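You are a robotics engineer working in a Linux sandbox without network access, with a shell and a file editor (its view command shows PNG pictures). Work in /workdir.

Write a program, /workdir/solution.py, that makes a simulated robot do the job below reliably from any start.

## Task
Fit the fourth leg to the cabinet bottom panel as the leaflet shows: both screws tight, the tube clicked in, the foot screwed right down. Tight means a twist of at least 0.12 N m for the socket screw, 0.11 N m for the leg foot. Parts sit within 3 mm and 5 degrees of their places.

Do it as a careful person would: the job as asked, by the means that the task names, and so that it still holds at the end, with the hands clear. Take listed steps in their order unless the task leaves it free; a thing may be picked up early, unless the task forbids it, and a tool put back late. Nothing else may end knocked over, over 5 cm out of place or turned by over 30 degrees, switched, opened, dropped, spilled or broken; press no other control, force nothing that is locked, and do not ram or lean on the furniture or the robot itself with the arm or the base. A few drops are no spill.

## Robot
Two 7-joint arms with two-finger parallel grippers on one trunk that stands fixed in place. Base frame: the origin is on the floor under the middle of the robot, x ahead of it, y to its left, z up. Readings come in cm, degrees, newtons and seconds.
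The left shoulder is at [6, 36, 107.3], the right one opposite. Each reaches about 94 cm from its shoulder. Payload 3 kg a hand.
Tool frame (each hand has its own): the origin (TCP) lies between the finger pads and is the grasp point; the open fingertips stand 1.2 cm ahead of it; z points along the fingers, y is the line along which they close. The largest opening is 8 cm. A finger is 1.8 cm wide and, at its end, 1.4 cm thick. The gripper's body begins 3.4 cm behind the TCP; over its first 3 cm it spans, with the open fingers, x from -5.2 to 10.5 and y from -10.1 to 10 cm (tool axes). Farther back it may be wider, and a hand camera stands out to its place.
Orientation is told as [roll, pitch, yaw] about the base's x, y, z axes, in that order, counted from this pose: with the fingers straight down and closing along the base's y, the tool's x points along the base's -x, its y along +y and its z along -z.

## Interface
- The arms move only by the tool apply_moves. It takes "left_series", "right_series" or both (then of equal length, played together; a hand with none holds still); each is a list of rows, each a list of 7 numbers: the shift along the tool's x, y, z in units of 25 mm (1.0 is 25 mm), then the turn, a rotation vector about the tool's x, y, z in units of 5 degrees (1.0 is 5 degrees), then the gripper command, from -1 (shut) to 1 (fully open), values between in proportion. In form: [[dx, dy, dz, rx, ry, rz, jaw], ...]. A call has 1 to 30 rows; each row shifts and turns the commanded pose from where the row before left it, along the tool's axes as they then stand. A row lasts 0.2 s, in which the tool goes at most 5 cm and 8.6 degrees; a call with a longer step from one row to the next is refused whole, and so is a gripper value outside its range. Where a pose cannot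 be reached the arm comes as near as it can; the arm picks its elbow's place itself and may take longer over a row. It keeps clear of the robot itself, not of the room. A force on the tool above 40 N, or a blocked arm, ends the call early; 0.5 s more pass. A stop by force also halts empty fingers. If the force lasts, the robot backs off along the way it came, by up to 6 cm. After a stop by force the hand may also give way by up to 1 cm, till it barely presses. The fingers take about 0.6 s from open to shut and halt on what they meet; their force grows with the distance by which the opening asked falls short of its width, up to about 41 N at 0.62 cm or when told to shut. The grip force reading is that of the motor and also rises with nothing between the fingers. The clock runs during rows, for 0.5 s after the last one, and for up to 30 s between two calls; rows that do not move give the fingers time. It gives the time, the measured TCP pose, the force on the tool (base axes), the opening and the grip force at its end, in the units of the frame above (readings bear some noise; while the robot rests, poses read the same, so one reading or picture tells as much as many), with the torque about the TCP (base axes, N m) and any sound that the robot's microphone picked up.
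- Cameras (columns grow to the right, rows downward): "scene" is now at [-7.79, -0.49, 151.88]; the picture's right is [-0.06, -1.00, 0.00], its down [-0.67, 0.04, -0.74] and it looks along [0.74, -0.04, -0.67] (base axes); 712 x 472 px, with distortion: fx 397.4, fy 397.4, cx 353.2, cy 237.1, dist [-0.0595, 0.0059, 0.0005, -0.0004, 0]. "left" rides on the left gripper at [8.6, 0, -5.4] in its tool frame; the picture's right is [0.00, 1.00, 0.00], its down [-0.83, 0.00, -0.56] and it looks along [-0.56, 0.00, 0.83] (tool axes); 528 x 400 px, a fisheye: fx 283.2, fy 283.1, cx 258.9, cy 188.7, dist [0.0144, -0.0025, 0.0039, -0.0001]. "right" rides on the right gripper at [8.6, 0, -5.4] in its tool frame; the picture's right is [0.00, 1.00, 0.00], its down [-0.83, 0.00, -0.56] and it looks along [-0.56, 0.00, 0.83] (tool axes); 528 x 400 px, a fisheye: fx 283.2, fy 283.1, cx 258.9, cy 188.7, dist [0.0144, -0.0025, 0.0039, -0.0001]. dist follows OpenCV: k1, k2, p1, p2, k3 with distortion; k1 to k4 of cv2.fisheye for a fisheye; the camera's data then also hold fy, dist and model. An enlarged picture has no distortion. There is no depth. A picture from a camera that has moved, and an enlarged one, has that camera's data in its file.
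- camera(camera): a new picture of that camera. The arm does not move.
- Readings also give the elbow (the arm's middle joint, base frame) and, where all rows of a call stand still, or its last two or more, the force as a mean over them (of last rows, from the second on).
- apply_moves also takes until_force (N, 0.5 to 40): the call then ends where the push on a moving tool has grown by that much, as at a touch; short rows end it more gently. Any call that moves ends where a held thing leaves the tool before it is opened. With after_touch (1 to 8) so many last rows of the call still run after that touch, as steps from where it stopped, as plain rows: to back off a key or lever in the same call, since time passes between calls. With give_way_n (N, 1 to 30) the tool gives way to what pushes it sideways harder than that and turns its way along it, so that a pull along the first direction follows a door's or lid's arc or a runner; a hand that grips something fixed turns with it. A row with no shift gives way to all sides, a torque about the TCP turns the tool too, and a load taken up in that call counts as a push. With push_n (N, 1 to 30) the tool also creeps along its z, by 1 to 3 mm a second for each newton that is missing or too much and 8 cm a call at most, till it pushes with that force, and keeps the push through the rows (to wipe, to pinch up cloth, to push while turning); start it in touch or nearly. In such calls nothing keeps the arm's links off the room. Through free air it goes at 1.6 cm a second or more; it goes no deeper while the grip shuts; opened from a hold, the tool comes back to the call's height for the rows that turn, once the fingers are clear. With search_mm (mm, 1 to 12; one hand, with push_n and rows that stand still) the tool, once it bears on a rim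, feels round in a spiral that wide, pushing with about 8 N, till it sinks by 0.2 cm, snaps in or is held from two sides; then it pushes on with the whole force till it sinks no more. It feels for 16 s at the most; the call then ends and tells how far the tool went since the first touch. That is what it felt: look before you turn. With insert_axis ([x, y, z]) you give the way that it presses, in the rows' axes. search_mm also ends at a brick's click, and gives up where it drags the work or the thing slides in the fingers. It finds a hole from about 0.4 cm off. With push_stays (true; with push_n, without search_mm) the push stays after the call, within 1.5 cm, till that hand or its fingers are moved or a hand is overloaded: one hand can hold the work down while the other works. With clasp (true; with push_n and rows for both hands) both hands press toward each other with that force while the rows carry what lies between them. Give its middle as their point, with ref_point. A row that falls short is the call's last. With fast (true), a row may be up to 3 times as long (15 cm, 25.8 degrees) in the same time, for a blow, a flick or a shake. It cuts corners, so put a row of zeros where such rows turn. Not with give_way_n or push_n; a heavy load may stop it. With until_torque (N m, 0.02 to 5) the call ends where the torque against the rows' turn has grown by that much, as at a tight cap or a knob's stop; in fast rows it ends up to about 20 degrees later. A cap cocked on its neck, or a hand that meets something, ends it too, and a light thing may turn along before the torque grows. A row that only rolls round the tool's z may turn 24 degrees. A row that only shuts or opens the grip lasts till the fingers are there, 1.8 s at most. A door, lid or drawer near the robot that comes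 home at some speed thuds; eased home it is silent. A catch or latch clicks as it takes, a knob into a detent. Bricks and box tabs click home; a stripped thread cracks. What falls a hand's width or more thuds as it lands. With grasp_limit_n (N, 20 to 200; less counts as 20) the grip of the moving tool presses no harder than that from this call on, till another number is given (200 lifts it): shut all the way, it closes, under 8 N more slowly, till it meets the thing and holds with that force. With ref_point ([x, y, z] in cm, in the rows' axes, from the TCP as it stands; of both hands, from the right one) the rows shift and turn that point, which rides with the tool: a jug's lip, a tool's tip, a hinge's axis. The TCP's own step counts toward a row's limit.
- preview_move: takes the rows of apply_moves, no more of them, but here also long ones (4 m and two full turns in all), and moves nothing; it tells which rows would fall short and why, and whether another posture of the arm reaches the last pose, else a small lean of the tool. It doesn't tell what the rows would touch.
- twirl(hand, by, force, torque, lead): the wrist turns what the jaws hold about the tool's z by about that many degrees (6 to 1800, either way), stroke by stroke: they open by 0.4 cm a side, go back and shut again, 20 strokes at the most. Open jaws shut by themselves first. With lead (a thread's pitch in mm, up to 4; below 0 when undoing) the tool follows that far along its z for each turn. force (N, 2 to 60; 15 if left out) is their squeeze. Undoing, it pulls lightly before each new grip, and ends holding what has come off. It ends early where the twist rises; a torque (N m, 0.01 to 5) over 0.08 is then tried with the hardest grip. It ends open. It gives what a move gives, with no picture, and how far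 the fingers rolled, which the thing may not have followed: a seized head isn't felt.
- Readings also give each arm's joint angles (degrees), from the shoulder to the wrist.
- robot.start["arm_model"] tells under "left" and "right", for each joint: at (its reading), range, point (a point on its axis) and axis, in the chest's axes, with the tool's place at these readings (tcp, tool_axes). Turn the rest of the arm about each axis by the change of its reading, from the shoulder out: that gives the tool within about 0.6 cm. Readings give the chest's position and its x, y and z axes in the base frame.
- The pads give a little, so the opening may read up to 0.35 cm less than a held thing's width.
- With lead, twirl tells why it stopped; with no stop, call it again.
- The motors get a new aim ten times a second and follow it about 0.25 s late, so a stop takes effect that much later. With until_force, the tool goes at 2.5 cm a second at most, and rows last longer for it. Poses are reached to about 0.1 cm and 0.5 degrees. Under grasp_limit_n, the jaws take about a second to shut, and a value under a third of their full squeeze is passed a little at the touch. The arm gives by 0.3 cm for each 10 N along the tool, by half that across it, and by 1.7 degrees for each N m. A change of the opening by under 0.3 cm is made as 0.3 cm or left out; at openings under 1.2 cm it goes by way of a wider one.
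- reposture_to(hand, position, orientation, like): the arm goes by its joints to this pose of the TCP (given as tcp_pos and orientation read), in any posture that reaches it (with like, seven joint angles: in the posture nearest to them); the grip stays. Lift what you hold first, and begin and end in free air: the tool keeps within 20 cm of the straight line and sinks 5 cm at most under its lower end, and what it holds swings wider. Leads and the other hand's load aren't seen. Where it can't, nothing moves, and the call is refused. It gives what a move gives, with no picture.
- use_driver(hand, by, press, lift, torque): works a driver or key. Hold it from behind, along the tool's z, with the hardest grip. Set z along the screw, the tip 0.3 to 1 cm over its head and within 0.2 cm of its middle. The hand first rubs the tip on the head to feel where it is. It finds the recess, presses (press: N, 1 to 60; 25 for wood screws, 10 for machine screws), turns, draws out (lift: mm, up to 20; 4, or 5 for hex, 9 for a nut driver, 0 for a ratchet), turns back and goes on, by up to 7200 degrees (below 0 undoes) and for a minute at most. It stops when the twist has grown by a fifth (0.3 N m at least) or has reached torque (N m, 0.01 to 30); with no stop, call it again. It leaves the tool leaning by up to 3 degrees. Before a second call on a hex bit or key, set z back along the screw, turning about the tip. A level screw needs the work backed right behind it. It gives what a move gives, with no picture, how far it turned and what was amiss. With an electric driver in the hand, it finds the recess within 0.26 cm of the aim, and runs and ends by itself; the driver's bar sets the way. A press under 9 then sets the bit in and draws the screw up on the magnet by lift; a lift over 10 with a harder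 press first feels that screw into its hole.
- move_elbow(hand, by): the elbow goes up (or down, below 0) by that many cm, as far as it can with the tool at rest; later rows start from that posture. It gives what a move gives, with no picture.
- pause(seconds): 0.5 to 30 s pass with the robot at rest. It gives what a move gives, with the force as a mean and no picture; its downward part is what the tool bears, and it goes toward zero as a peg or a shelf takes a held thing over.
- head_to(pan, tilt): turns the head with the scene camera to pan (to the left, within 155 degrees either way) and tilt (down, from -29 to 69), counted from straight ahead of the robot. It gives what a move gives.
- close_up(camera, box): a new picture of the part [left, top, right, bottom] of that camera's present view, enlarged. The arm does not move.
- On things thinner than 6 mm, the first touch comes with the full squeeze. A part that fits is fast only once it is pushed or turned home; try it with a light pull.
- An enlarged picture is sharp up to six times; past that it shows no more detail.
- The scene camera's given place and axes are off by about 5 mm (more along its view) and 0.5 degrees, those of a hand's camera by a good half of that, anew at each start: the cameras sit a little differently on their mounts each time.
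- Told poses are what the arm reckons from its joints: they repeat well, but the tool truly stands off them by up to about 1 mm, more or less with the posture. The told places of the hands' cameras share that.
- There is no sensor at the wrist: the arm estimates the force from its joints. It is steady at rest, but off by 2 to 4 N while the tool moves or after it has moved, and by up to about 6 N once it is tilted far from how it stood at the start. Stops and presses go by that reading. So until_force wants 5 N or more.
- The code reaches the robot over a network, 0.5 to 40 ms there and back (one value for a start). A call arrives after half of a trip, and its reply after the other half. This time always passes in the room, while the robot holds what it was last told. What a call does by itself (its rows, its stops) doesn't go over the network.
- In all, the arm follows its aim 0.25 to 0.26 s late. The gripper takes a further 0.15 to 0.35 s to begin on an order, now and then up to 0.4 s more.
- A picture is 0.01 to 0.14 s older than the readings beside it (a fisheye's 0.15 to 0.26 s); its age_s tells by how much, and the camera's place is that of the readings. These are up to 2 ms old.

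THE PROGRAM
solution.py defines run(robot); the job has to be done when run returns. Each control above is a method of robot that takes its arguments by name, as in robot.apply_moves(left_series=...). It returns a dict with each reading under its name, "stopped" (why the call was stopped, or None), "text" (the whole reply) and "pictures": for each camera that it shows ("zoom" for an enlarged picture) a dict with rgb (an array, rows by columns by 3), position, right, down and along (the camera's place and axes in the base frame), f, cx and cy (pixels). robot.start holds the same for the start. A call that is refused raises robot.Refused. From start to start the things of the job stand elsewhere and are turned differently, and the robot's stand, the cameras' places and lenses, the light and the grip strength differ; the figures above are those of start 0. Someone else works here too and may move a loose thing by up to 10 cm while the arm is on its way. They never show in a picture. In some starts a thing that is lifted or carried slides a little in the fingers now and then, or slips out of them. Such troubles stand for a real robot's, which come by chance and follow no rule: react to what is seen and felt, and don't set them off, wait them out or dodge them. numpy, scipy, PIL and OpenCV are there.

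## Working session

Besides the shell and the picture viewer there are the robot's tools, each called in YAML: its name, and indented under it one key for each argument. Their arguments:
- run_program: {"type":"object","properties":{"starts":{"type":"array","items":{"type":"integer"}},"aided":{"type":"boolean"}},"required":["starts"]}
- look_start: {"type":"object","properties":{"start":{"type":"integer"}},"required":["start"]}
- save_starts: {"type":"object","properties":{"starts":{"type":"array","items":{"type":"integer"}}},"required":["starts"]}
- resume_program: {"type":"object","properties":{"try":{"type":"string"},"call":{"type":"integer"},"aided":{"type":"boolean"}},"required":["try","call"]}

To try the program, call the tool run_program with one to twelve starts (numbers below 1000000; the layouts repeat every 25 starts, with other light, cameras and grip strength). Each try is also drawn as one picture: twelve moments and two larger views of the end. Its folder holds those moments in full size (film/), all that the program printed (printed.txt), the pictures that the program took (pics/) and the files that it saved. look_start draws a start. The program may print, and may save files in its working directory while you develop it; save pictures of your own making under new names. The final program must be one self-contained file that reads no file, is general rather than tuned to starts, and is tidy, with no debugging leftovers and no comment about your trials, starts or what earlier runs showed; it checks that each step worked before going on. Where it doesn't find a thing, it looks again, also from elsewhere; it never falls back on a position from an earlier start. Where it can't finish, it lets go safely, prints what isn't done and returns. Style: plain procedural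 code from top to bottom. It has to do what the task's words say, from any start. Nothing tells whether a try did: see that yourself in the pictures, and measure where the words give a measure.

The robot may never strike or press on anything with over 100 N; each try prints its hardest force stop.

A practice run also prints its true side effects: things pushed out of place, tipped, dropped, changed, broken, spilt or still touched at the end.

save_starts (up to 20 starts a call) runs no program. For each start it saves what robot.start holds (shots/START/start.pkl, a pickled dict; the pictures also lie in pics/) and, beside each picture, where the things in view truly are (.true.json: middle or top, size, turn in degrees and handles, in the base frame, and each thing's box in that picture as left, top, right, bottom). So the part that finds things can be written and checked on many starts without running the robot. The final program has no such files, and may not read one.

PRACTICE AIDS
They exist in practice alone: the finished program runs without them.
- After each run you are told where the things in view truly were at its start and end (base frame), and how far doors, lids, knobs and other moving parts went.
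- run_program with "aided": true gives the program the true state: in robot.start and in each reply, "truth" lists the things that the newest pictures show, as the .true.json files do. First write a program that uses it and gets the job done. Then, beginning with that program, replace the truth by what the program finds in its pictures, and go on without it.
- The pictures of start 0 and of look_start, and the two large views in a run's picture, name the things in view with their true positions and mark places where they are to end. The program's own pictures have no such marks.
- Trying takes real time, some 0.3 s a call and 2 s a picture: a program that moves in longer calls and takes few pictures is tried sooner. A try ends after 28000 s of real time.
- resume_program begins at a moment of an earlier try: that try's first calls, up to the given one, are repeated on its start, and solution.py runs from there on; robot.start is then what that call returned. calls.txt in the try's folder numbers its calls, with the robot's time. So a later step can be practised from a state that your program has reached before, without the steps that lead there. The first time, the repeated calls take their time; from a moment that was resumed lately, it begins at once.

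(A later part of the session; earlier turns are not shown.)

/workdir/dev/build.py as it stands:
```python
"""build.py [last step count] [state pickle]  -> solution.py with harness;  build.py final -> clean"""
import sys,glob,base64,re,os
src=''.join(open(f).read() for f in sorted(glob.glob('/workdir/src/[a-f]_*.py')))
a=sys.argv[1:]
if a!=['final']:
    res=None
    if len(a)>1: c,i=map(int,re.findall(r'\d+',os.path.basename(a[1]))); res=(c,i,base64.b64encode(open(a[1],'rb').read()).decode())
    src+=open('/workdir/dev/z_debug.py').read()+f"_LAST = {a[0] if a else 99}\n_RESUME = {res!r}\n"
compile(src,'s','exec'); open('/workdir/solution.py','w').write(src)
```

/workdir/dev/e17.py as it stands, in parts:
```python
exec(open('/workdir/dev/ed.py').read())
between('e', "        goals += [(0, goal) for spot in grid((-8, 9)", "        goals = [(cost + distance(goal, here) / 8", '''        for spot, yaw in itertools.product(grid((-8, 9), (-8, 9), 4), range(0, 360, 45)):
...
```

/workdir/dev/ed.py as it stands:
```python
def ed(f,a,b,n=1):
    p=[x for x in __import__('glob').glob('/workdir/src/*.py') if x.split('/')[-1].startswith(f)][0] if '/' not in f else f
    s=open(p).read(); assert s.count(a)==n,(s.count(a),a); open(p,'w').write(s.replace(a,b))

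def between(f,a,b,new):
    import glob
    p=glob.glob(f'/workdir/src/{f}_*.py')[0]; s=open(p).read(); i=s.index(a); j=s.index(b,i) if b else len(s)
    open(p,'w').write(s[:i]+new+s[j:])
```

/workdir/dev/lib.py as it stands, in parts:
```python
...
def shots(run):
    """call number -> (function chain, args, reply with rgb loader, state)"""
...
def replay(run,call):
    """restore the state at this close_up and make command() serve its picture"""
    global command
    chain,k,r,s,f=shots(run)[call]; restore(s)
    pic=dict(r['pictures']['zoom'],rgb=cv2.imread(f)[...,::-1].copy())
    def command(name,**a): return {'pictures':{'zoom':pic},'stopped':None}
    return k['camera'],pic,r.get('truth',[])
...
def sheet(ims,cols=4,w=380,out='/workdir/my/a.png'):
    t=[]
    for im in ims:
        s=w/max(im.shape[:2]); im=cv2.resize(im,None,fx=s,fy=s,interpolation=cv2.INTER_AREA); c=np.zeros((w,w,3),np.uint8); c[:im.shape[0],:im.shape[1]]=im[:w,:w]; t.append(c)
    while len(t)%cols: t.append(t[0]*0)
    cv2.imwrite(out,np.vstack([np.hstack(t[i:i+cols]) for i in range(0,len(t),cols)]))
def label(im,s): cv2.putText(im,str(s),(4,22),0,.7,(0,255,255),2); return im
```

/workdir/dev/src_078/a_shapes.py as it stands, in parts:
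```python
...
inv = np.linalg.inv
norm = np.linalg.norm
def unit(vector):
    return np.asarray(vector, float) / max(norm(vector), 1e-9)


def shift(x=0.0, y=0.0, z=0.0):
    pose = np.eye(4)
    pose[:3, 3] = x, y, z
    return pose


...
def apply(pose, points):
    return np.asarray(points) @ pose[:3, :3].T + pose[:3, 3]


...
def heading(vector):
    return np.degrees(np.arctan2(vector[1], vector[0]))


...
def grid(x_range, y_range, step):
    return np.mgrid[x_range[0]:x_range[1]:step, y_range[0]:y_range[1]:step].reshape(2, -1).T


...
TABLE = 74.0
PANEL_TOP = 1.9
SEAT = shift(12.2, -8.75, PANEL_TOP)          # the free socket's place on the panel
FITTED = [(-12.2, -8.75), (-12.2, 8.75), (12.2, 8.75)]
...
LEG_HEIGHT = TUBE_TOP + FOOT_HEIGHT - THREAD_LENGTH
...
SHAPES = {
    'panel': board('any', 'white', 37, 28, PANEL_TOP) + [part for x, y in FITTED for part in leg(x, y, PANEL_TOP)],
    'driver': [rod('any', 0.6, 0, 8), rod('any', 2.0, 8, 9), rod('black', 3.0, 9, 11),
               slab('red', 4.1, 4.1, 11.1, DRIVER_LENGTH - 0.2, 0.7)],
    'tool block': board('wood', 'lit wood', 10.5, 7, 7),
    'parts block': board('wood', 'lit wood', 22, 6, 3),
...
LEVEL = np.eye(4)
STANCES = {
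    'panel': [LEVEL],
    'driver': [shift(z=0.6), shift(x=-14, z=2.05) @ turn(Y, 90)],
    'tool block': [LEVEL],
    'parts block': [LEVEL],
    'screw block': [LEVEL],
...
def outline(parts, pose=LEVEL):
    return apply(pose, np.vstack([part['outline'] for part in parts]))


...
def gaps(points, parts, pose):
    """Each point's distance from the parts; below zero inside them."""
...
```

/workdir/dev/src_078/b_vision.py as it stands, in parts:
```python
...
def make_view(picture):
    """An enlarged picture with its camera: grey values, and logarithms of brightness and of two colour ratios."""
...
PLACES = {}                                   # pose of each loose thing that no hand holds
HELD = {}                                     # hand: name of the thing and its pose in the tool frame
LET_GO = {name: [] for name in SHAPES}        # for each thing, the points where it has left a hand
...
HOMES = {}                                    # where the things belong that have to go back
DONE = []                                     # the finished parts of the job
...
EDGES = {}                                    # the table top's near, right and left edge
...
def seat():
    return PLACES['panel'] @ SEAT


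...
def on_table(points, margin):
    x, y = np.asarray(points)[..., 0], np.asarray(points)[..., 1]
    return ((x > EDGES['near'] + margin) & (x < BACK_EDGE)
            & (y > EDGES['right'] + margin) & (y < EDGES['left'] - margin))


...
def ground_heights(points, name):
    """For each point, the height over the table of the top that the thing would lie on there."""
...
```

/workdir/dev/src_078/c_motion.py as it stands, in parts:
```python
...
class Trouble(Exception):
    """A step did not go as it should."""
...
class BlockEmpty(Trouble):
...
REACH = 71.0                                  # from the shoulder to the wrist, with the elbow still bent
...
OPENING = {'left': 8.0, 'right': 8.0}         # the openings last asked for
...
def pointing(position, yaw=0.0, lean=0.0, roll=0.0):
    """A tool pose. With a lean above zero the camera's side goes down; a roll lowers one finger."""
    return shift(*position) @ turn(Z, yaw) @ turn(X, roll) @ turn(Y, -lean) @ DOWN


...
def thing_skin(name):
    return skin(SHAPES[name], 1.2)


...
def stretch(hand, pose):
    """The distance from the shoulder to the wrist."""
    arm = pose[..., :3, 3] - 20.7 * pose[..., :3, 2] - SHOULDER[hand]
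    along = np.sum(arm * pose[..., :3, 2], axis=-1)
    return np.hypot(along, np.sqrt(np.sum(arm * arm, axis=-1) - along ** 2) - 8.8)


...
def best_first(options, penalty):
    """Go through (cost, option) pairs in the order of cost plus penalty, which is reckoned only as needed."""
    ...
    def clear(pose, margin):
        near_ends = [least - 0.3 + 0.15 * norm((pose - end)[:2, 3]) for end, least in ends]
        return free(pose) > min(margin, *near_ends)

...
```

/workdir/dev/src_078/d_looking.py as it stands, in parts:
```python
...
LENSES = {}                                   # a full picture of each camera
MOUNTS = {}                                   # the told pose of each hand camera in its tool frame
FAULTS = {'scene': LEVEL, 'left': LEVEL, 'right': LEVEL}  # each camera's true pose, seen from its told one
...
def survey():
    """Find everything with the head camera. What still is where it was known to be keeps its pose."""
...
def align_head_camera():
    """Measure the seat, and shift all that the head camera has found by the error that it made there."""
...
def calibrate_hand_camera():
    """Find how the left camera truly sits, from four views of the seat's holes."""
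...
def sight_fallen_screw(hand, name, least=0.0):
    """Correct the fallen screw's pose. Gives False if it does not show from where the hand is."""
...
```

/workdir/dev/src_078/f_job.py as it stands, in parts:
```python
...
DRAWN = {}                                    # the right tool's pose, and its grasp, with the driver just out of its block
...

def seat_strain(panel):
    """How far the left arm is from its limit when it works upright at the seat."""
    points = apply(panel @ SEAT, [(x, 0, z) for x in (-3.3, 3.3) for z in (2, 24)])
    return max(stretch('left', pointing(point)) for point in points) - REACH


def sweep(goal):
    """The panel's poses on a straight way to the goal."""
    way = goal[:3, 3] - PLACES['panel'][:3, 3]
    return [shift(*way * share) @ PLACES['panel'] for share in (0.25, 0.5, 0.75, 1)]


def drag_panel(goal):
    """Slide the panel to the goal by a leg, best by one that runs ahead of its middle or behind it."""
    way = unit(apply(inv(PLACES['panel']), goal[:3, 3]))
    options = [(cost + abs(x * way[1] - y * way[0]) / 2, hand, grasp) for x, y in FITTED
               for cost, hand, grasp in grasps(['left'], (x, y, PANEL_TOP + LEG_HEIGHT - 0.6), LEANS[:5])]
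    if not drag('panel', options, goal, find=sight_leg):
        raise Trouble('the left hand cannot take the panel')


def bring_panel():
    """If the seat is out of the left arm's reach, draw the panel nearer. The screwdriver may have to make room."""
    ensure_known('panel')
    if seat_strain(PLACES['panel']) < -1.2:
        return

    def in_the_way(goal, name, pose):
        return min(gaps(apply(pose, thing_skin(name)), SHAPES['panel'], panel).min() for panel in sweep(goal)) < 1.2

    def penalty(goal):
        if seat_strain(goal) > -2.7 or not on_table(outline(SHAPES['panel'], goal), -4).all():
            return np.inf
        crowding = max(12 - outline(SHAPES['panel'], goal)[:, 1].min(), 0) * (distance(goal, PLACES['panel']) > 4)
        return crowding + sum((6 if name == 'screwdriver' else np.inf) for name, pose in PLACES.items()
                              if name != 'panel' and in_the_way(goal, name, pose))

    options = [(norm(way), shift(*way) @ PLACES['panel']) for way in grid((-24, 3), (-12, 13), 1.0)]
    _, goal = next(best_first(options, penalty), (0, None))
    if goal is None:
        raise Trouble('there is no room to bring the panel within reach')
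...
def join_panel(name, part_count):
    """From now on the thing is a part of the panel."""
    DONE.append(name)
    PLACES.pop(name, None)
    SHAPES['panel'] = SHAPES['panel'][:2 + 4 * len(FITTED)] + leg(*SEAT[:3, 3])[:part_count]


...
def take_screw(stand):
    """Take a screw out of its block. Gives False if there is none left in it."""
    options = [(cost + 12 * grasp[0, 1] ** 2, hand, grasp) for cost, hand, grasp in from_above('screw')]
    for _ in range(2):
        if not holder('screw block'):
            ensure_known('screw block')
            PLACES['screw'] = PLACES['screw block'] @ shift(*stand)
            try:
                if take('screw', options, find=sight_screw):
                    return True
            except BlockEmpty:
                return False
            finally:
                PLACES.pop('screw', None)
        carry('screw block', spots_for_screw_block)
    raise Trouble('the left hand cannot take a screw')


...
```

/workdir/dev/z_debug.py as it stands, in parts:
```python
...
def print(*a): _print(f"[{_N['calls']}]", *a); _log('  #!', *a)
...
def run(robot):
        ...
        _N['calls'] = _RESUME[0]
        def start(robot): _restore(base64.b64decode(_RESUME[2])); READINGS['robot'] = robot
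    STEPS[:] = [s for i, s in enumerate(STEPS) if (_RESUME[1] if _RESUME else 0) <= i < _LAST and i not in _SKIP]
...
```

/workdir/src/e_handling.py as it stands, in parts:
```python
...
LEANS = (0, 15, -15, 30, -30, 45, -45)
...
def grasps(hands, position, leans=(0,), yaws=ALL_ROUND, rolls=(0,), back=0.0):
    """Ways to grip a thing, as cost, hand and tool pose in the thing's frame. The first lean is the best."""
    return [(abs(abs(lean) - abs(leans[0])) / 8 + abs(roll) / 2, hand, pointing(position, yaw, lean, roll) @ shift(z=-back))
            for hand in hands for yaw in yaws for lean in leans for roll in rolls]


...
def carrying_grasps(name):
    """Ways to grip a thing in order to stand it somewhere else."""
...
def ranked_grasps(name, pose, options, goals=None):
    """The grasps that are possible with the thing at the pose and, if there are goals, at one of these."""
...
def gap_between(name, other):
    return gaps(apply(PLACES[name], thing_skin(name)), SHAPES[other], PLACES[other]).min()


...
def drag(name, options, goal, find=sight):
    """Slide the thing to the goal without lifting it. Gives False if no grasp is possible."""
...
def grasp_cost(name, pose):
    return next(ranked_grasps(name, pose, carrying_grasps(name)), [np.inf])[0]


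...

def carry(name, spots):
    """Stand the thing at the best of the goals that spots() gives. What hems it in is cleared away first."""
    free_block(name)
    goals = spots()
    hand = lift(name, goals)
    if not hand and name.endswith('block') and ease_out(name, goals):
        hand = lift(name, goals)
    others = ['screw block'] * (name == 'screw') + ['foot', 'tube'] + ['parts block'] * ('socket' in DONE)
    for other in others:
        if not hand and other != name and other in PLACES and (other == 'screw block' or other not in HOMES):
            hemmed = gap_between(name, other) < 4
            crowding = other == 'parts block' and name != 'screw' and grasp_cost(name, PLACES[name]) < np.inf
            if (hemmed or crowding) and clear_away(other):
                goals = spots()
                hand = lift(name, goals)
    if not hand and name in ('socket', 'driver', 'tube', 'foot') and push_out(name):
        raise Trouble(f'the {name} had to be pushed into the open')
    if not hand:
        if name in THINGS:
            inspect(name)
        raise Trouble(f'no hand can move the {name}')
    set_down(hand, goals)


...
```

```bash
cd /workdir; cat > /tmp/s1.py <<'E'
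exec(open('/workdir/dev/lib.py').read())
ims=[label(cv2.imread(f'/workdir/runs/078_start1028/pics/{n:03d}_zoom.png'),n) for n in (69,84,90,108,113,117,122,127,131,136,140,145,149,195,209,213,217,221,228,249,271,275,280,286)]
sheet(ims,6,270)
ims=[label(cv2.imread(f'/workdir/runs/078_start1024/pics/{n:03d}_zoom.png'),n) for n in (106,111,133,137,141,148,153,174,178,182,196,200,245,249,253,265,269,296,308,312,327,331,335,339)]
sheet(ims,6,270,'/workdir/my/b.png')
E
python3 /tmp/s1.py; sed -n 75,340p src/c_motion.py
```

```text
    """The least distance from the points to the things on the table.

    The screwdriver, which rolls at a touch, counts as nearer by wary.
    """
    least = min(3.0, BACK_EDGE - points[:, 0].max())
    for name, pose in PLACES.items():
        if name not in ignore:
            corners, extra = outline(SHAPES[name], pose), wary * (name == 'screwdriver')
            near = np.all((points > corners.min(0) - least - extra) & (points < corners.max(0) + least + extra), axis=1)
            if near.any():
                least = min(least, gaps(points[near], SHAPES[name], pose).min() - extra)
    return least


def clearance(pose, opening, load=None, ignore=()):
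    """The room that a hand and its load have at the pose. The table counts as a little farther off."""
    points = hand_skin(round(opening, 1))
    if load:
        points = np.vstack([points, apply(load[1], thing_skin(load[0]))])
    points = apply(pose, points)
    height = points[:, 2].min() - TABLE
    return min(room(points, ignore, 0.3), 8 * height)


def stretch(hand, pose):
    """The distance from the shoulder to the wrist."""
    arm = pose[..., :3, 3] - 20.7 * pose[..., :3, 2] - SHOULDER[hand]
    along = np.sum(arm * pose[..., :3, 2], axis=-1)
    return np.hypot(along, np.sqrt(np.sum(arm * arm, axis=-1) - along ** 2) - 8.8)


def posture(hand, pose, wrist=-45.0):
    """The pose as position, twist and lean, and about the angle that the last joint has in it.

    Of the twists that give this pose, the one is taken that brings the last joint nearest to wrist.
    """
    tilt = swing(-Z, pose[:3, 2])
    twist = heading(-(inv(tilt) @ pose)[:3, 0])
    azimuth = heading(apply(pose, [0, 0, -20.7]) - SHOULDER[hand])
    sideways = turn_vector(tilt) @ turn(Z, azimuth)[:3, 0]
    joint = SIDE[hand] * (twist - azimuth + 0.9 * sideways)
    turns = round((wrist - joint) / 360)
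    lean = apply(turn(Z, -twist), turn_vector(tilt))
    return np.r_[pose[:3, 3], twist + 360 * turns * SIDE[hand], lean[:2]], joint + 360 * turns


def present_posture(hand):
    return posture(hand, tool(hand), READINGS[f'{hand}_joint angles'][6])[0]


def posture_pose(values):
    return shift(*values[:3]) @ turn(Z, values[3]) @ turn([*values[4:], 0]) @ DOWN


def effort(hand, pose):
    """A cost for poses near the arm's limits, infinite for those beyond them. After trouble, the wrist may go farther."""
    length = stretch(hand, pose)
    if length > REACH or angle_between(pose[:3, 2], -Z) > 63:
        return np.inf
    off = abs(posture(hand, pose)[1] + 45)
    return np.inf if off > 146 + 10 * repeats() else max(off - 115, 0) / 15 + 0.5 * max(length - REACH + 2.5, 0) ** 2


def wrist_strain(hand, pose):
    """A cost for poses that bring the wrist, which stands off the tool's axis toward the shoulder, near tall things."""
    behind = apply(pose, -20.7 * Z)
    arm = SHOULDER[hand] - behind
    wrist = behind + 8.8 * unit(arm - arm @ pose[:3, 2] * pose[:3, 2])
    return sum(6 * max(10 - gaps([wrist], SHAPES[name], PLACES[name])[0], 0) for name in ('panel', 'driver') if name in PLACES)


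def repeats():
    """How often the latest trouble has come in the present step."""
    return TROUBLES.count(TROUBLES[-1]) if TROUBLES else 0


def strain(hand, poses, opening, load=None, ignore=(), needed=0.25):
    """A cost for poses that are hard to reach or have little room, infinite for impossible ones."""
    cost = max(effort(hand, pose) for pose in poses)
    least = 3.0
    for pose in poses:
        if cost == np.inf or least < needed:
            break
        least = min(least, clearance(pose, opening, load, ignore))
    return np.inf if least < needed else cost + 8 * max(1.6 - least, 0) ** 2 + wrist_strain(hand, poses[0])


def best_first(options, penalty):
    """Go through (cost, option) pairs in the order of cost plus penalty, which is reckoned only as needed."""
    heap = [(cost, number, False, option) for number, (cost, option) in enumerate(options) if cost < np.inf]
    heapq.heapify(heap)
    while heap:
        cost, number, rated, option = heapq.heappop(heap)
        if rated:
            yield cost, option
        elif (extra := penalty(option)) < np.inf:
            heapq.heappush(heap, (cost + extra, number, True, option))


def detour(hand, pose):
    """A small cost for the way from the hand's present pose."""
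    if stretch(hand, pose) > REACH:
        return np.inf
    way = posture(hand, pose)[0] - present_posture(hand)
    return min(norm(way[:3]), 10) / 10 + norm(way[3:]) / 90


def rows_along(hand, poses):
    steps = [inv(start) @ end for start, end in zip([tool(hand)] + poses, poses)]
    return [[*map(float, step[:3, 3] / 2.5), *map(float, turn_vector(step) / 5), OPENING[hand] / 4 - 1]
            for step in steps]


def lose(hand):
    """Note that the load has left the hand. Gives its name."""
    name, in_hand = HELD.pop(hand)
    LET_GO[name].append(middle(SHAPES[name], tool(hand) @ in_hand))
    return name


def follow(hand, rows, **options):
    """Play the rows. Gives the last reply; a stop that was not asked for is trouble."""
    for first in range(0, len(rows), 30):
        reply = command('apply_moves', **{f'{hand}_series': rows[first:first + 30]}, **options)
        stop = reply['stopped'] or ''
        if 'left the tool' in stop and hand in HELD:
            raise Slip(f'the {lose(hand)} slipped out of the {hand} hand')
        if stop and not options:
            raise Trouble(stop)
        if stop:
            break
    return reply


def move(hand, goal, step=3.0, **options):
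    """Go straight to the goal. Gives True if the move was ended by a touch."""
    start = tool(hand)
    way, rotation = goal[:3, 3] - start[:3, 3], turn_vector(goal @ inv(start))
    count = int(max(norm(way) / step, norm(rotation) / 8)) + 1
    poses = [shift(*way * share) @ about(start[:3, 3], turn(rotation, share)) @ start
             for share in np.linspace(0, 1, count + 1)[1:]]
    return bool(follow(hand, rows_along(hand, poses), **options)['stopped'])


def settle(hand, goal):
    """Go to the goal, and correct what the arm's readings show to be left."""
    for _ in range(3):
        move(hand, goal)
        if distance(tool(hand), goal) < 0.1 and turn_between(tool(hand), goal) < 0.6:
            return
    if distance(tool(hand), goal) > 0.3:
        raise Trouble(f'the {hand} hand does not reach its aim')


def touch_down(hand, depth):
    """Lower the tool by that depth at the most, till it touches. Gives its pose there."""
    goal = shift(z=-depth) @ tool(hand)
    for step in (0.3, 0.1):
        move(hand, goal, step=step, until_force=9)
    return tool(hand)


def set_opening(hand, opening, **options):
    OPENING[hand] = opening
    return follow(hand, [[0, 0, 0, 0, 0, 0, opening / 4 - 1]], **options)


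def route(hand, goal, rises, aside):
    """Poses on a way to the goal that stays within reach. Over its two ends it rises by the given heights, at first aslant."""
    start, end = present_posture(hand), posture(hand, goal)[0]
    corners = [start, start + np.r_[aside, rises[0], 0, 0, 0], end + np.r_[0, 0, rises[1], 0, 0, 0], end]
    limit = max(REACH, stretch(hand, tool(hand)))
    poses = []
    for first, last in zip(corners, corners[1:]):
        way = last - first
        count = int(np.ceil(max(norm(way[:3]) / 4.2, norm(way[3:]) / 8)))
        for values in np.linspace(first, last, count + 1)[1:]:
            pose = posture_pose(values)
            inward = unit((SHOULDER[hand] - values[:3]) * [1, 1, 0])
            poses.append(shift(*inward * 1.1 * max(stretch(hand, pose) - limit, 0)) @ pose)
    return poses or [goal]


def within_reach(hand, poses):
    every = len(poses) // 28 + 1
    chosen = poses[every - 1:-2:every] + poses[-2:]
    reply = command('preview_move', **{f'{hand}_series': rows_along(hand, chosen)})
    return f'{hand} hand would fall short' not in reply


def travel(hand, goal, then=()):
    """Go to the goal over or past everything, if the arm can go on from there to the further poses.

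    Gives False, without having moved, if there is no such way.
    """
    opening, load = max(OPENING[hand], width(hand)), HELD.get(hand)
    other = OTHER[hand]
    blocking = [(fingers(width(other)) + HAND_BODY, tool(other))]
    if other in HELD:
        blocking.append((SHAPES[HELD[other][0]], tool(other) @ HELD[other][1]))

    def free(pose):
        points = apply(pose, hand_skin(round(opening, 1)))
        return min([clearance(pose, opening, load)]
                   + [gaps(points, *thing).min() for thing in blocking if distance(pose, tool(other)) < 45])

    def clear(pose, margin):
        near_ends = [least - 0.3 + 0.15 * norm((pose - end)[:2, 3]) for end, least in ends]
        return free(pose) > min(margin, *near_ends)

    ends = [(pose, free(pose)) for pose in (tool(hand), goal)]
    # A load is kept as low as may be, in case it falls.
    heights = np.array([end[2, 3] for end, _ in ends])
    sloping = [(lift, lift) for lift in ((0, 2, 4) if load else (0,))]
    level = [heights.max() + lift - heights for lift in (0, 3, 6, 10, 14, 19, 25)]
    ways = list(itertools.product((2.0, 0.7), sloping + level, [(0, 0)]))
    ways += [(0.7, level[4], aside) for aside in ((-5, 0), (5, 0), (0, -5), (0, 5))]
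    previews = 0
    for margin, rises, aside in ways:
        poses = route(hand, goal, rises, aside)
        # At its ends the hand may be close about something, so the way is checked more finely there.
        by_ends = [shift(*(next_pose - end)[:3, 3] * share) @ end for share in (0.25, 0.6)
                   for (end, _), next_pose in zip(ends, (poses[0], poses[-2:][0]))]
        if previews < 2 and all(clear(pose, margin) for pose in by_ends + poses):
            previews += 1
            if within_reach(hand, poses + list(then)):
                follow(hand, rows_along(hand, poses))
                if distance(tool(hand), goal) > 1 or turn_between(tool(hand), goal) > 3:
                    move(hand, goal)
                return True
    return False


def go(hand, goal):
    if not travel(hand, goal):
        raise Trouble(f'the {hand} hand finds no way')


def reposture(hand, pose, like):
    """Go to the pose by the joints, through free air, into the posture that is most like the given one."""
    orientation = Rotation.from_matrix((pose @ DOWN)[:3, :3]).as_euler('xyz', degrees=True)
    command('reposture_to', hand=hand, position=pose[:3, 3].tolist(), orientation=orientation.tolist(), like=like)


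def park(hand):
    """Take the hand to the side, with its elbow up, out of the other arm's way and out of the head camera's view.

    A load is kept over the table.
    """
    spot = np.array([40, 55 * SIDE[hand], 104])
    if hand in HELD:
        name, in_hand = HELD[hand]
        drop = tool(hand)[2, 3] - outline(SHAPES[name], tool(hand) @ in_hand)[:, 2].min()
        spot = np.array([EDGES['near'] + 12, np.clip(spot[1], EDGES['right'] + 12, EDGES['left'] - 12), TABLE + 17 + drop])
    if norm(tool(hand)[:3, 3] - spot) > 3:
        _, _, _, twist, *lean = present_posture(hand)
        twist = np.clip(twist * SIDE[hand], -110, 90) * SIDE[hand]
        pose = posture_pose([*spot, twist, *(lean if hand in HELD else (0, 0))])
        arrived = travel(hand, pose)
        if not arrived:
            move(hand, shift(z=max(spot[2] + 6 - tool(hand)[2, 3], 0)) @ tool(hand))
        joints = READINGS[f'{hand}_joint angles']
        crooked = max(abs(joints[2]), abs(joints[4])) > 50 or READINGS[f'{hand}_elbow'][1] * SIDE[hand] < 30
        if not arrived or crooked and hand not in HELD:
            reposture(hand, pose, [30 * SIDE[hand], -15, 0, 140, 0, 25, posture(hand, pose)[1]])
```

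View /workdir/my/a.png

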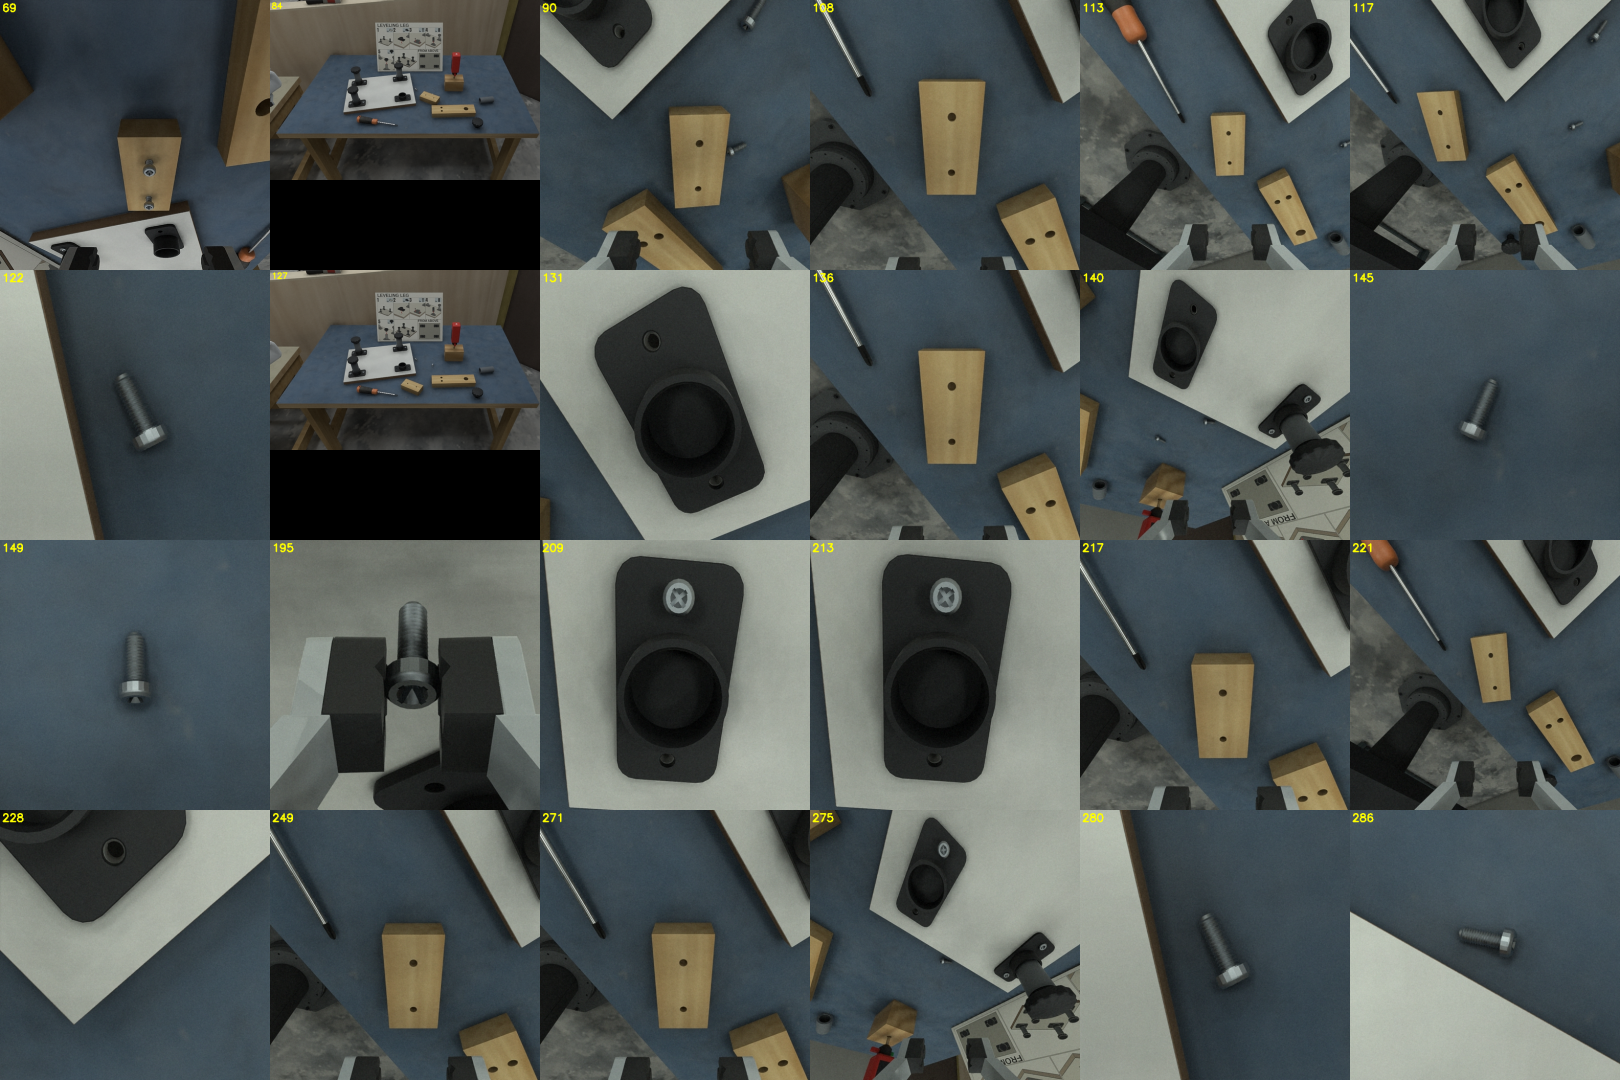

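View /workdir/my/b.png

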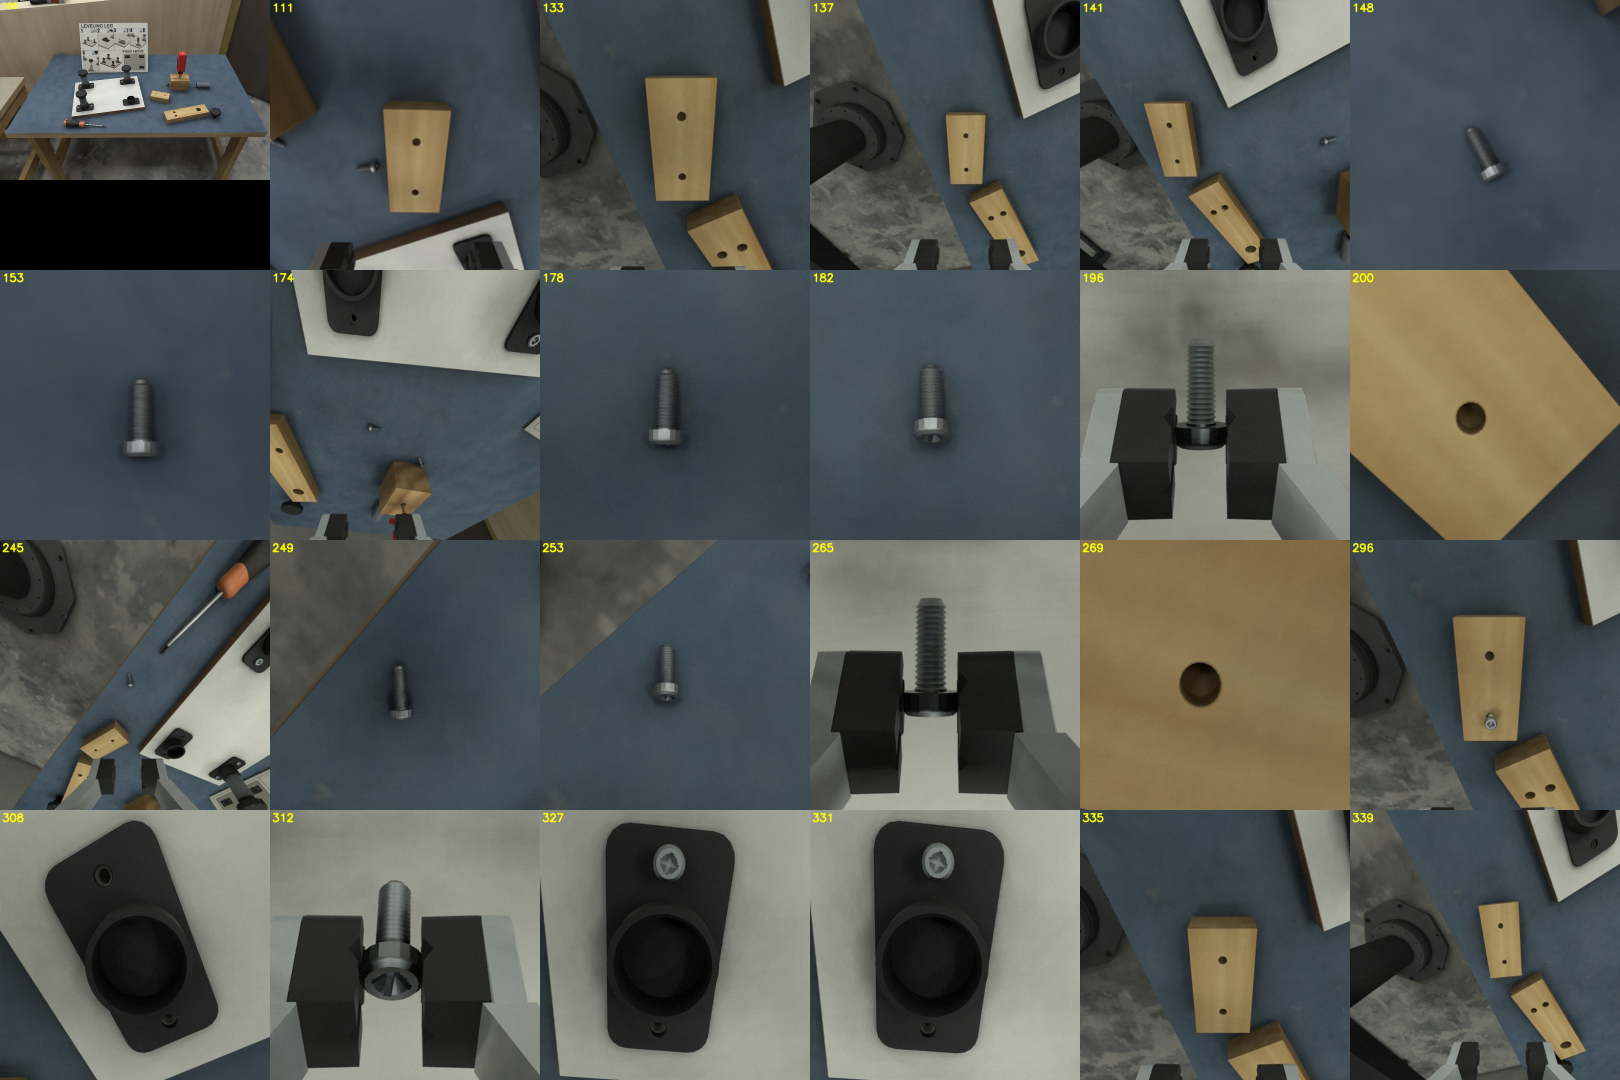

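```bash
cd /workdir; cat > /tmp/e4.py <<'E'
exec(open('/workdir/dev/ed.py').read())
between('f', 'def seat_strain(panel):', 'def bring_panel():', '')
ed('f', '''    def in_the_way(goal, name, pose):
        return min(gaps(apply(pose, thing_skin(name)), SHAPES['panel'], panel).min() for panel in sweep(goal)) < 1.2

''', '')
ed('e', '''def carry(name, spots):''', '''def seat_strain(panel):
    """How far the left arm is from its limit when it works upright at the seat."""
    points = apply(panel @ SEAT, [(x, 0, z) for x in (-3.3, 3.3) for z in (2, 24)])
    return max(stretch('left', pointing(point)) for point in points) - REACH


def in_the_way(goal, name, pose, margin=1.2):
    """Whether the panel would come near the thing on a straight way to the goal."""
    way, points = goal[:3, 3] - PLACES['panel'][:3, 3], apply(pose, thing_skin(name))
    return any(gaps(points - share * way, SHAPES['panel'], PLACES['panel']).min() < margin for share in (0.25, 0.5, 0.75, 1))


def drag_panel(goal):
    """Slide the panel to the goal by a leg, best by one that runs ahead of its middle or behind it."""
    way = unit(apply(inv(PLACES['panel']), goal[:3, 3]))
    options = [(cost + abs(x * way[1] - y * way[0]) / 2, hand, grasp) for x, y in FITTED
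               for cost, hand, grasp in grasps(['left'], (x, y, PANEL_TOP + LEG_HEIGHT - 0.6), LEANS[:5])]
    if not drag('panel', options, goal, find=sight_leg):
        raise Trouble('the left hand cannot take the panel')


def slide_panel_from(name):
    """Slide the panel away from a thing that lies too close beside it to be gripped. Gives False if that cannot help."""
    here = PLACES['panel']
    margins = {other: min(gap_between(other, 'panel') - 0.1, 1.2) for other in PLACES if other != 'panel'}

    def penalty(goal):
        blocked = any(in_the_way(goal, other, PLACES[other], margin) for other, margin in margins.items())
        if blocked or seat_strain(goal) > -1.2 or not on_table(outline(SHAPES['panel'], goal), -4).all():
            return np.inf
        PLACES['panel'] = goal
        cost = grasp_cost(name, PLACES[name])
        PLACES['panel'] = here
        return cost

    beside = gap_between(name, 'panel') < 6 and not ground_heights(apply(PLACES[name], thing_skin(name)), name).any()
    if not beside or grasp_cost(name, PLACES[name]) < np.inf:
        return False
    options = [(norm(way) / 2, shift(*way) @ here) for way in grid((-6, 1), (-9, 10), 3.0) if norm(way) > 4]
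    _, goal = next(best_first(options, penalty), (0, None))
    if goal is not None:
        drag_panel(goal)
        del PLACES['panel']
    return goal is not None


def carry(name, spots):''')
ed('e', '''        raise Trouble(f'the {name} had to be pushed into the open')
''', '''        raise Trouble(f'the {name} had to be pushed into the open')
    if not hand and LET_GO[name] and slide_panel_from(name):
        raise Trouble(f'the panel had to make room for the {name}')
''')
E
python3 /tmp/e4.py; sed -n 17,55p src/f_job.py; grep -n close_up runs/078_start1028/calls.txt | sed -n 10,12p;  sed -n 60,75p runs/078_start1028/calls.txt
cat > /tmp/s9.py <<'E'
exec(open('/workdir/dev/lib.py').read())
run='078_start1028'
def load(n,cam):
    j=json.load(open(f'/workdir/runs/{run}/pics/{n:03d}_zoom.json')); j['rgb']=cv2.imread(f'/workdir/runs/{run}/pics/{n:03d}_zoom.png')[...,::-1].copy(); v=make_view(j); v['pose']=v['pose']@FAULTS[cam]; return v
S=shots('075/251'); call=[c for c in S if 'recover>survey' in S[c][0]][-1]; replay('075/251',call); s=pickle.loads(S[call][3])
for o in (PLACES,EDGES,HELD,HOMES,DONE,DRAWN): o.clear()
for c,f in (('left','000_left'),('right','000_right'),('scene','002_scene')):
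    LENSES[c]=dict(json.load(open(f'/workdir/runs/{run}/pics/{f}.json')),rgb=cv2.imread(f'/workdir/runs/{run}/pics/{f}.png')); FAULTS[c]=LEVEL
for v in LET_GO.values(): v.clear()
SHAPES['panel']=SHAPES['panel'][:14]
park=go=go_to_any=lambda *a:None
seq=iter([7,12,17,21,26,30,127,122]); look=lambda cam,*a:load(next(seq),cam)
survey(); align_head_camera(); homes=dict(PLACES); calibrate_hand_camera(); print(FAULTS['left'][:3,3])
join_panel('socket',2); HOMES['screw block']=PLACES['screw block']; LET_GO['screw block'].append(PLACES['screw block'][:3,3]+5*Z)
for k in 'PLACES HELD HOMES DONE EDGES FAULTS MOUNTS OPENING DRAWN LET_GO'.split(): s[k]=globals()[k]
s['FOOT']=dict(turn=0.,doubt=0.); s['CATCH']=[]; s['OPENING']={'left':8.,'right':8.}
s['LENSES']={c:{k:(v.shape if k=='rgb' else v) for k,v in l.items()} for c,l in LENSES.items()}; s['panel']=SHAPES['panel'][14:]; s['READINGS']={}
pickle.dump(s,open('/tmp/st/s1028.pkl','wb'))
survey()
PLACES['screw']=shift(87.3,8.1,TABLE)@STANCES['screw'][0]; print(sight_fallen_screw('left','screw'),PLACES['screw'][:3,3],heading(PLACES['screw'][:3,2]),gap_between('screw','panel'))
import time; t=time.time(); print(grasp_cost('screw',PLACES['screw']))
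def drag_panel(goal):
    print(goal[:3,3]-PLACES['panel'][:3,3]); PLACES['panel']=goal
    for c,(h,g) in itertools.islice(ranked_grasps('screw',PLACES['screw'],carrying_grasps('screw')),3): print(round(c,1),h,(PLACES['screw']@g)[:3,3],(PLACES['screw']@g)[:3,2])
print(slide_panel_from('screw'),time.time()-t)
E
python3 /tmp/s9.py
```

```text
    align_head_camera()


def bring_panel():
    """If the seat is out of the left arm's reach, draw the panel nearer. The screwdriver may have to make room."""
    ensure_known('panel')
    if seat_strain(PLACES['panel']) < -1.2:
        return

    def penalty(goal):
        if seat_strain(goal) > -2.7 or not on_table(outline(SHAPES['panel'], goal), -4).all():
            return np.inf
        crowding = max(12 - outline(SHAPES['panel'], goal)[:, 1].min(), 0) * (distance(goal, PLACES['panel']) > 4)
        return crowding + sum((6 if name == 'screwdriver' else np.inf) for name, pose in PLACES.items()
                              if name != 'panel' and in_the_way(goal, name, pose))

    options = [(norm(way), shift(*way) @ PLACES['panel']) for way in grid((-24, 3), (-12, 13), 1.0)]
    _, goal = next(best_first(options, penalty), (0, None))
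    if goal is None:
        raise Trouble('there is no room to bring the panel within reach')
    if not holder('screwdriver'):
        ensure_known('screwdriver')
    here = PLACES.get('screwdriver', HOMES.get('screwdriver'))
    if holder('screwdriver') or in_the_way(goal, 'screwdriver', here):
        def extra_cost(spot):
            needed = -16 < middle(SHAPES['screwdriver'], spot)[1] < goal[1, 3]
            if spot[0, 3] > 74 or in_the_way(goal, 'screwdriver', spot):
                return np.inf
            return distance(spot, here) / 20 + 10 * needed

        carry('screwdriver', lambda: free_spots('screwdriver', (0, -45, 45, -90, 90), extra_cost))
    drag_panel(goal)
    sight_seat()


def join_panel(name, part_count):
    """From now on the thing is a part of the panel."""
    DONE.append(name)
    PLACES.pop(name, None)
59:59 70.7 s close_up
72:72 85.1 s close_up
76:76 92.6 s close_up
60 71.0 s preview_move
61 71.8 s apply_moves
62 73.0 s apply_moves
63 73.7 s apply_moves
64 75.7 s apply_moves
65 77.1 s apply_moves
66 78.2 s apply_moves
67 78.3 s preview_move
68 79.6 s apply_moves
69 81.3 s apply_moves
70 81.3 s preview_move
71 85.1 s apply_moves
72 85.1 s close_up
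73 86.9 s preview_move
74 91.5 s apply_moves
75 92.6 s pause
[-0.04  0.11 -0.11]
True [88.14  8.67 74.24] -154.48011348118337 1.573075745471158
inf
[-3.  3.  0.]
4.0 left [86.28  7.86 75.46] [ 0.63  0.12 -0.77]
4.4 left [86.3   7.79 75.46] [ 0.58  0.28 -0.77]
5.4 left [86.27  7.93 75.46] [ 0.64 -0.05 -0.77]
True 0.6560752391815186
```

```bash
cd /workdir; python3 - <<'E'
exec(open('/workdir/dev/ed.py').read())
ed('e', "if not hand and LET_GO[name] and slide_panel_from(name):", "if not hand and name != 'screwdriver' and slide_panel_from(name):")
E
cp /tmp/st/s1028.pkl /tmp/st/state_71_4.pkl; python3 dev/build.py 99 /tmp/st/state_71_4.pkl && sed -i "s/_restore(base64.b64decode(_RESUME\[2\])); READINGS\['robot'\] = robot/_restore(base64.b64decode(_RESUME[2])); READINGS.update(robot.start, robot=robot); command('pause', seconds=0.5); survey()/" solution.py; echo "_SKIP[:] = [6, 7, 8, 9, 10]" >> solution.py
```

```text
(no output)
```

resume_program:
  try: "078_start1028"
  call: 71
  aided: true

```text
start 1028: the program ran to its end; ended at 374 s after 264 calls; force stops 0; side effects: none; picture: runs/079_start1028/film.png
truly, at the start (base frame, cm): cabinet bottom panel middle [84.2, 28.2, 80.1], turned -79.0 degrees; leg socket middle [68.2, -6.1, 77.8], turned -88.0 degrees; socket screw middle [78.6, 2.3, 77.2], turned 81.0 degrees; socket screw middle [77.8, -2.6, 77.2], turned 81.0 degrees; leg tube middle [76.7, -30.9, 75.7], turned 144.0 degrees; leg foot middle [59.1, -22.8, 76.0], turned -114.0 degrees; leg parts block middle [68.4, -12.1, 75.5], turned -88.0 degrees; electric cross screwdriver middle [89.4, -14.0, 89.9], turned -90.0 degrees; way bar (green end pushed in: it drives in; red: o middle [88.9, -14.0, 84.8], slid to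 0.5 (shut -0.5, open 0.5); cross screwdriver middle [61.1, 25.5, 75.5], turned -99.0 degrees; electric cross screwdriver shaft middle [89.5, -14.0, 79.5], turned to 0.0 degrees (shut 0.0, open 360.0); tool block middle [89.5, -14.0, 77.5], turned -90.0 degrees; screw block middle [78.2, -0.1, 75.5], turned -99.0 degrees
truly, at the end (base frame, cm): cabinet bottom panel middle [84.3, 28.6, 80.1], turned -79.0 degrees; leg socket middle [77.7, 15.1, 76.7], turned -79.0 degrees; socket screw middle [77.1, 18.3, 76.9], turned 157.0 degrees; socket screw middle [78.4, 11.8, 76.9], turned 74.0 degrees; leg tube middle [76.7, -30.9, 75.7], turned 144.0 degrees; leg foot middle [59.1, -22.8, 76.0], turned -114.0 degrees
truly, parts that move: way bar (green end pushed in: it drives in; red: o slides from -5 (shut) to 5 (open) mm: 5 at the start, 5 to 5 on the way, 5 at the end; electric cross screwdriver shaft turns from 0 (shut) to 360 (open) degrees: 0 at the start, 0 to 0 on the way, 0 at the end
[123] Trouble: the panel had to make room for the screw
[335] The leg is fitted.
```

```bash
cd /workdir; python3 dev/build.py 6 && echo "_DROPS.update({'screw block': 1})" >> solution.py
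```

```text
(no output)
```

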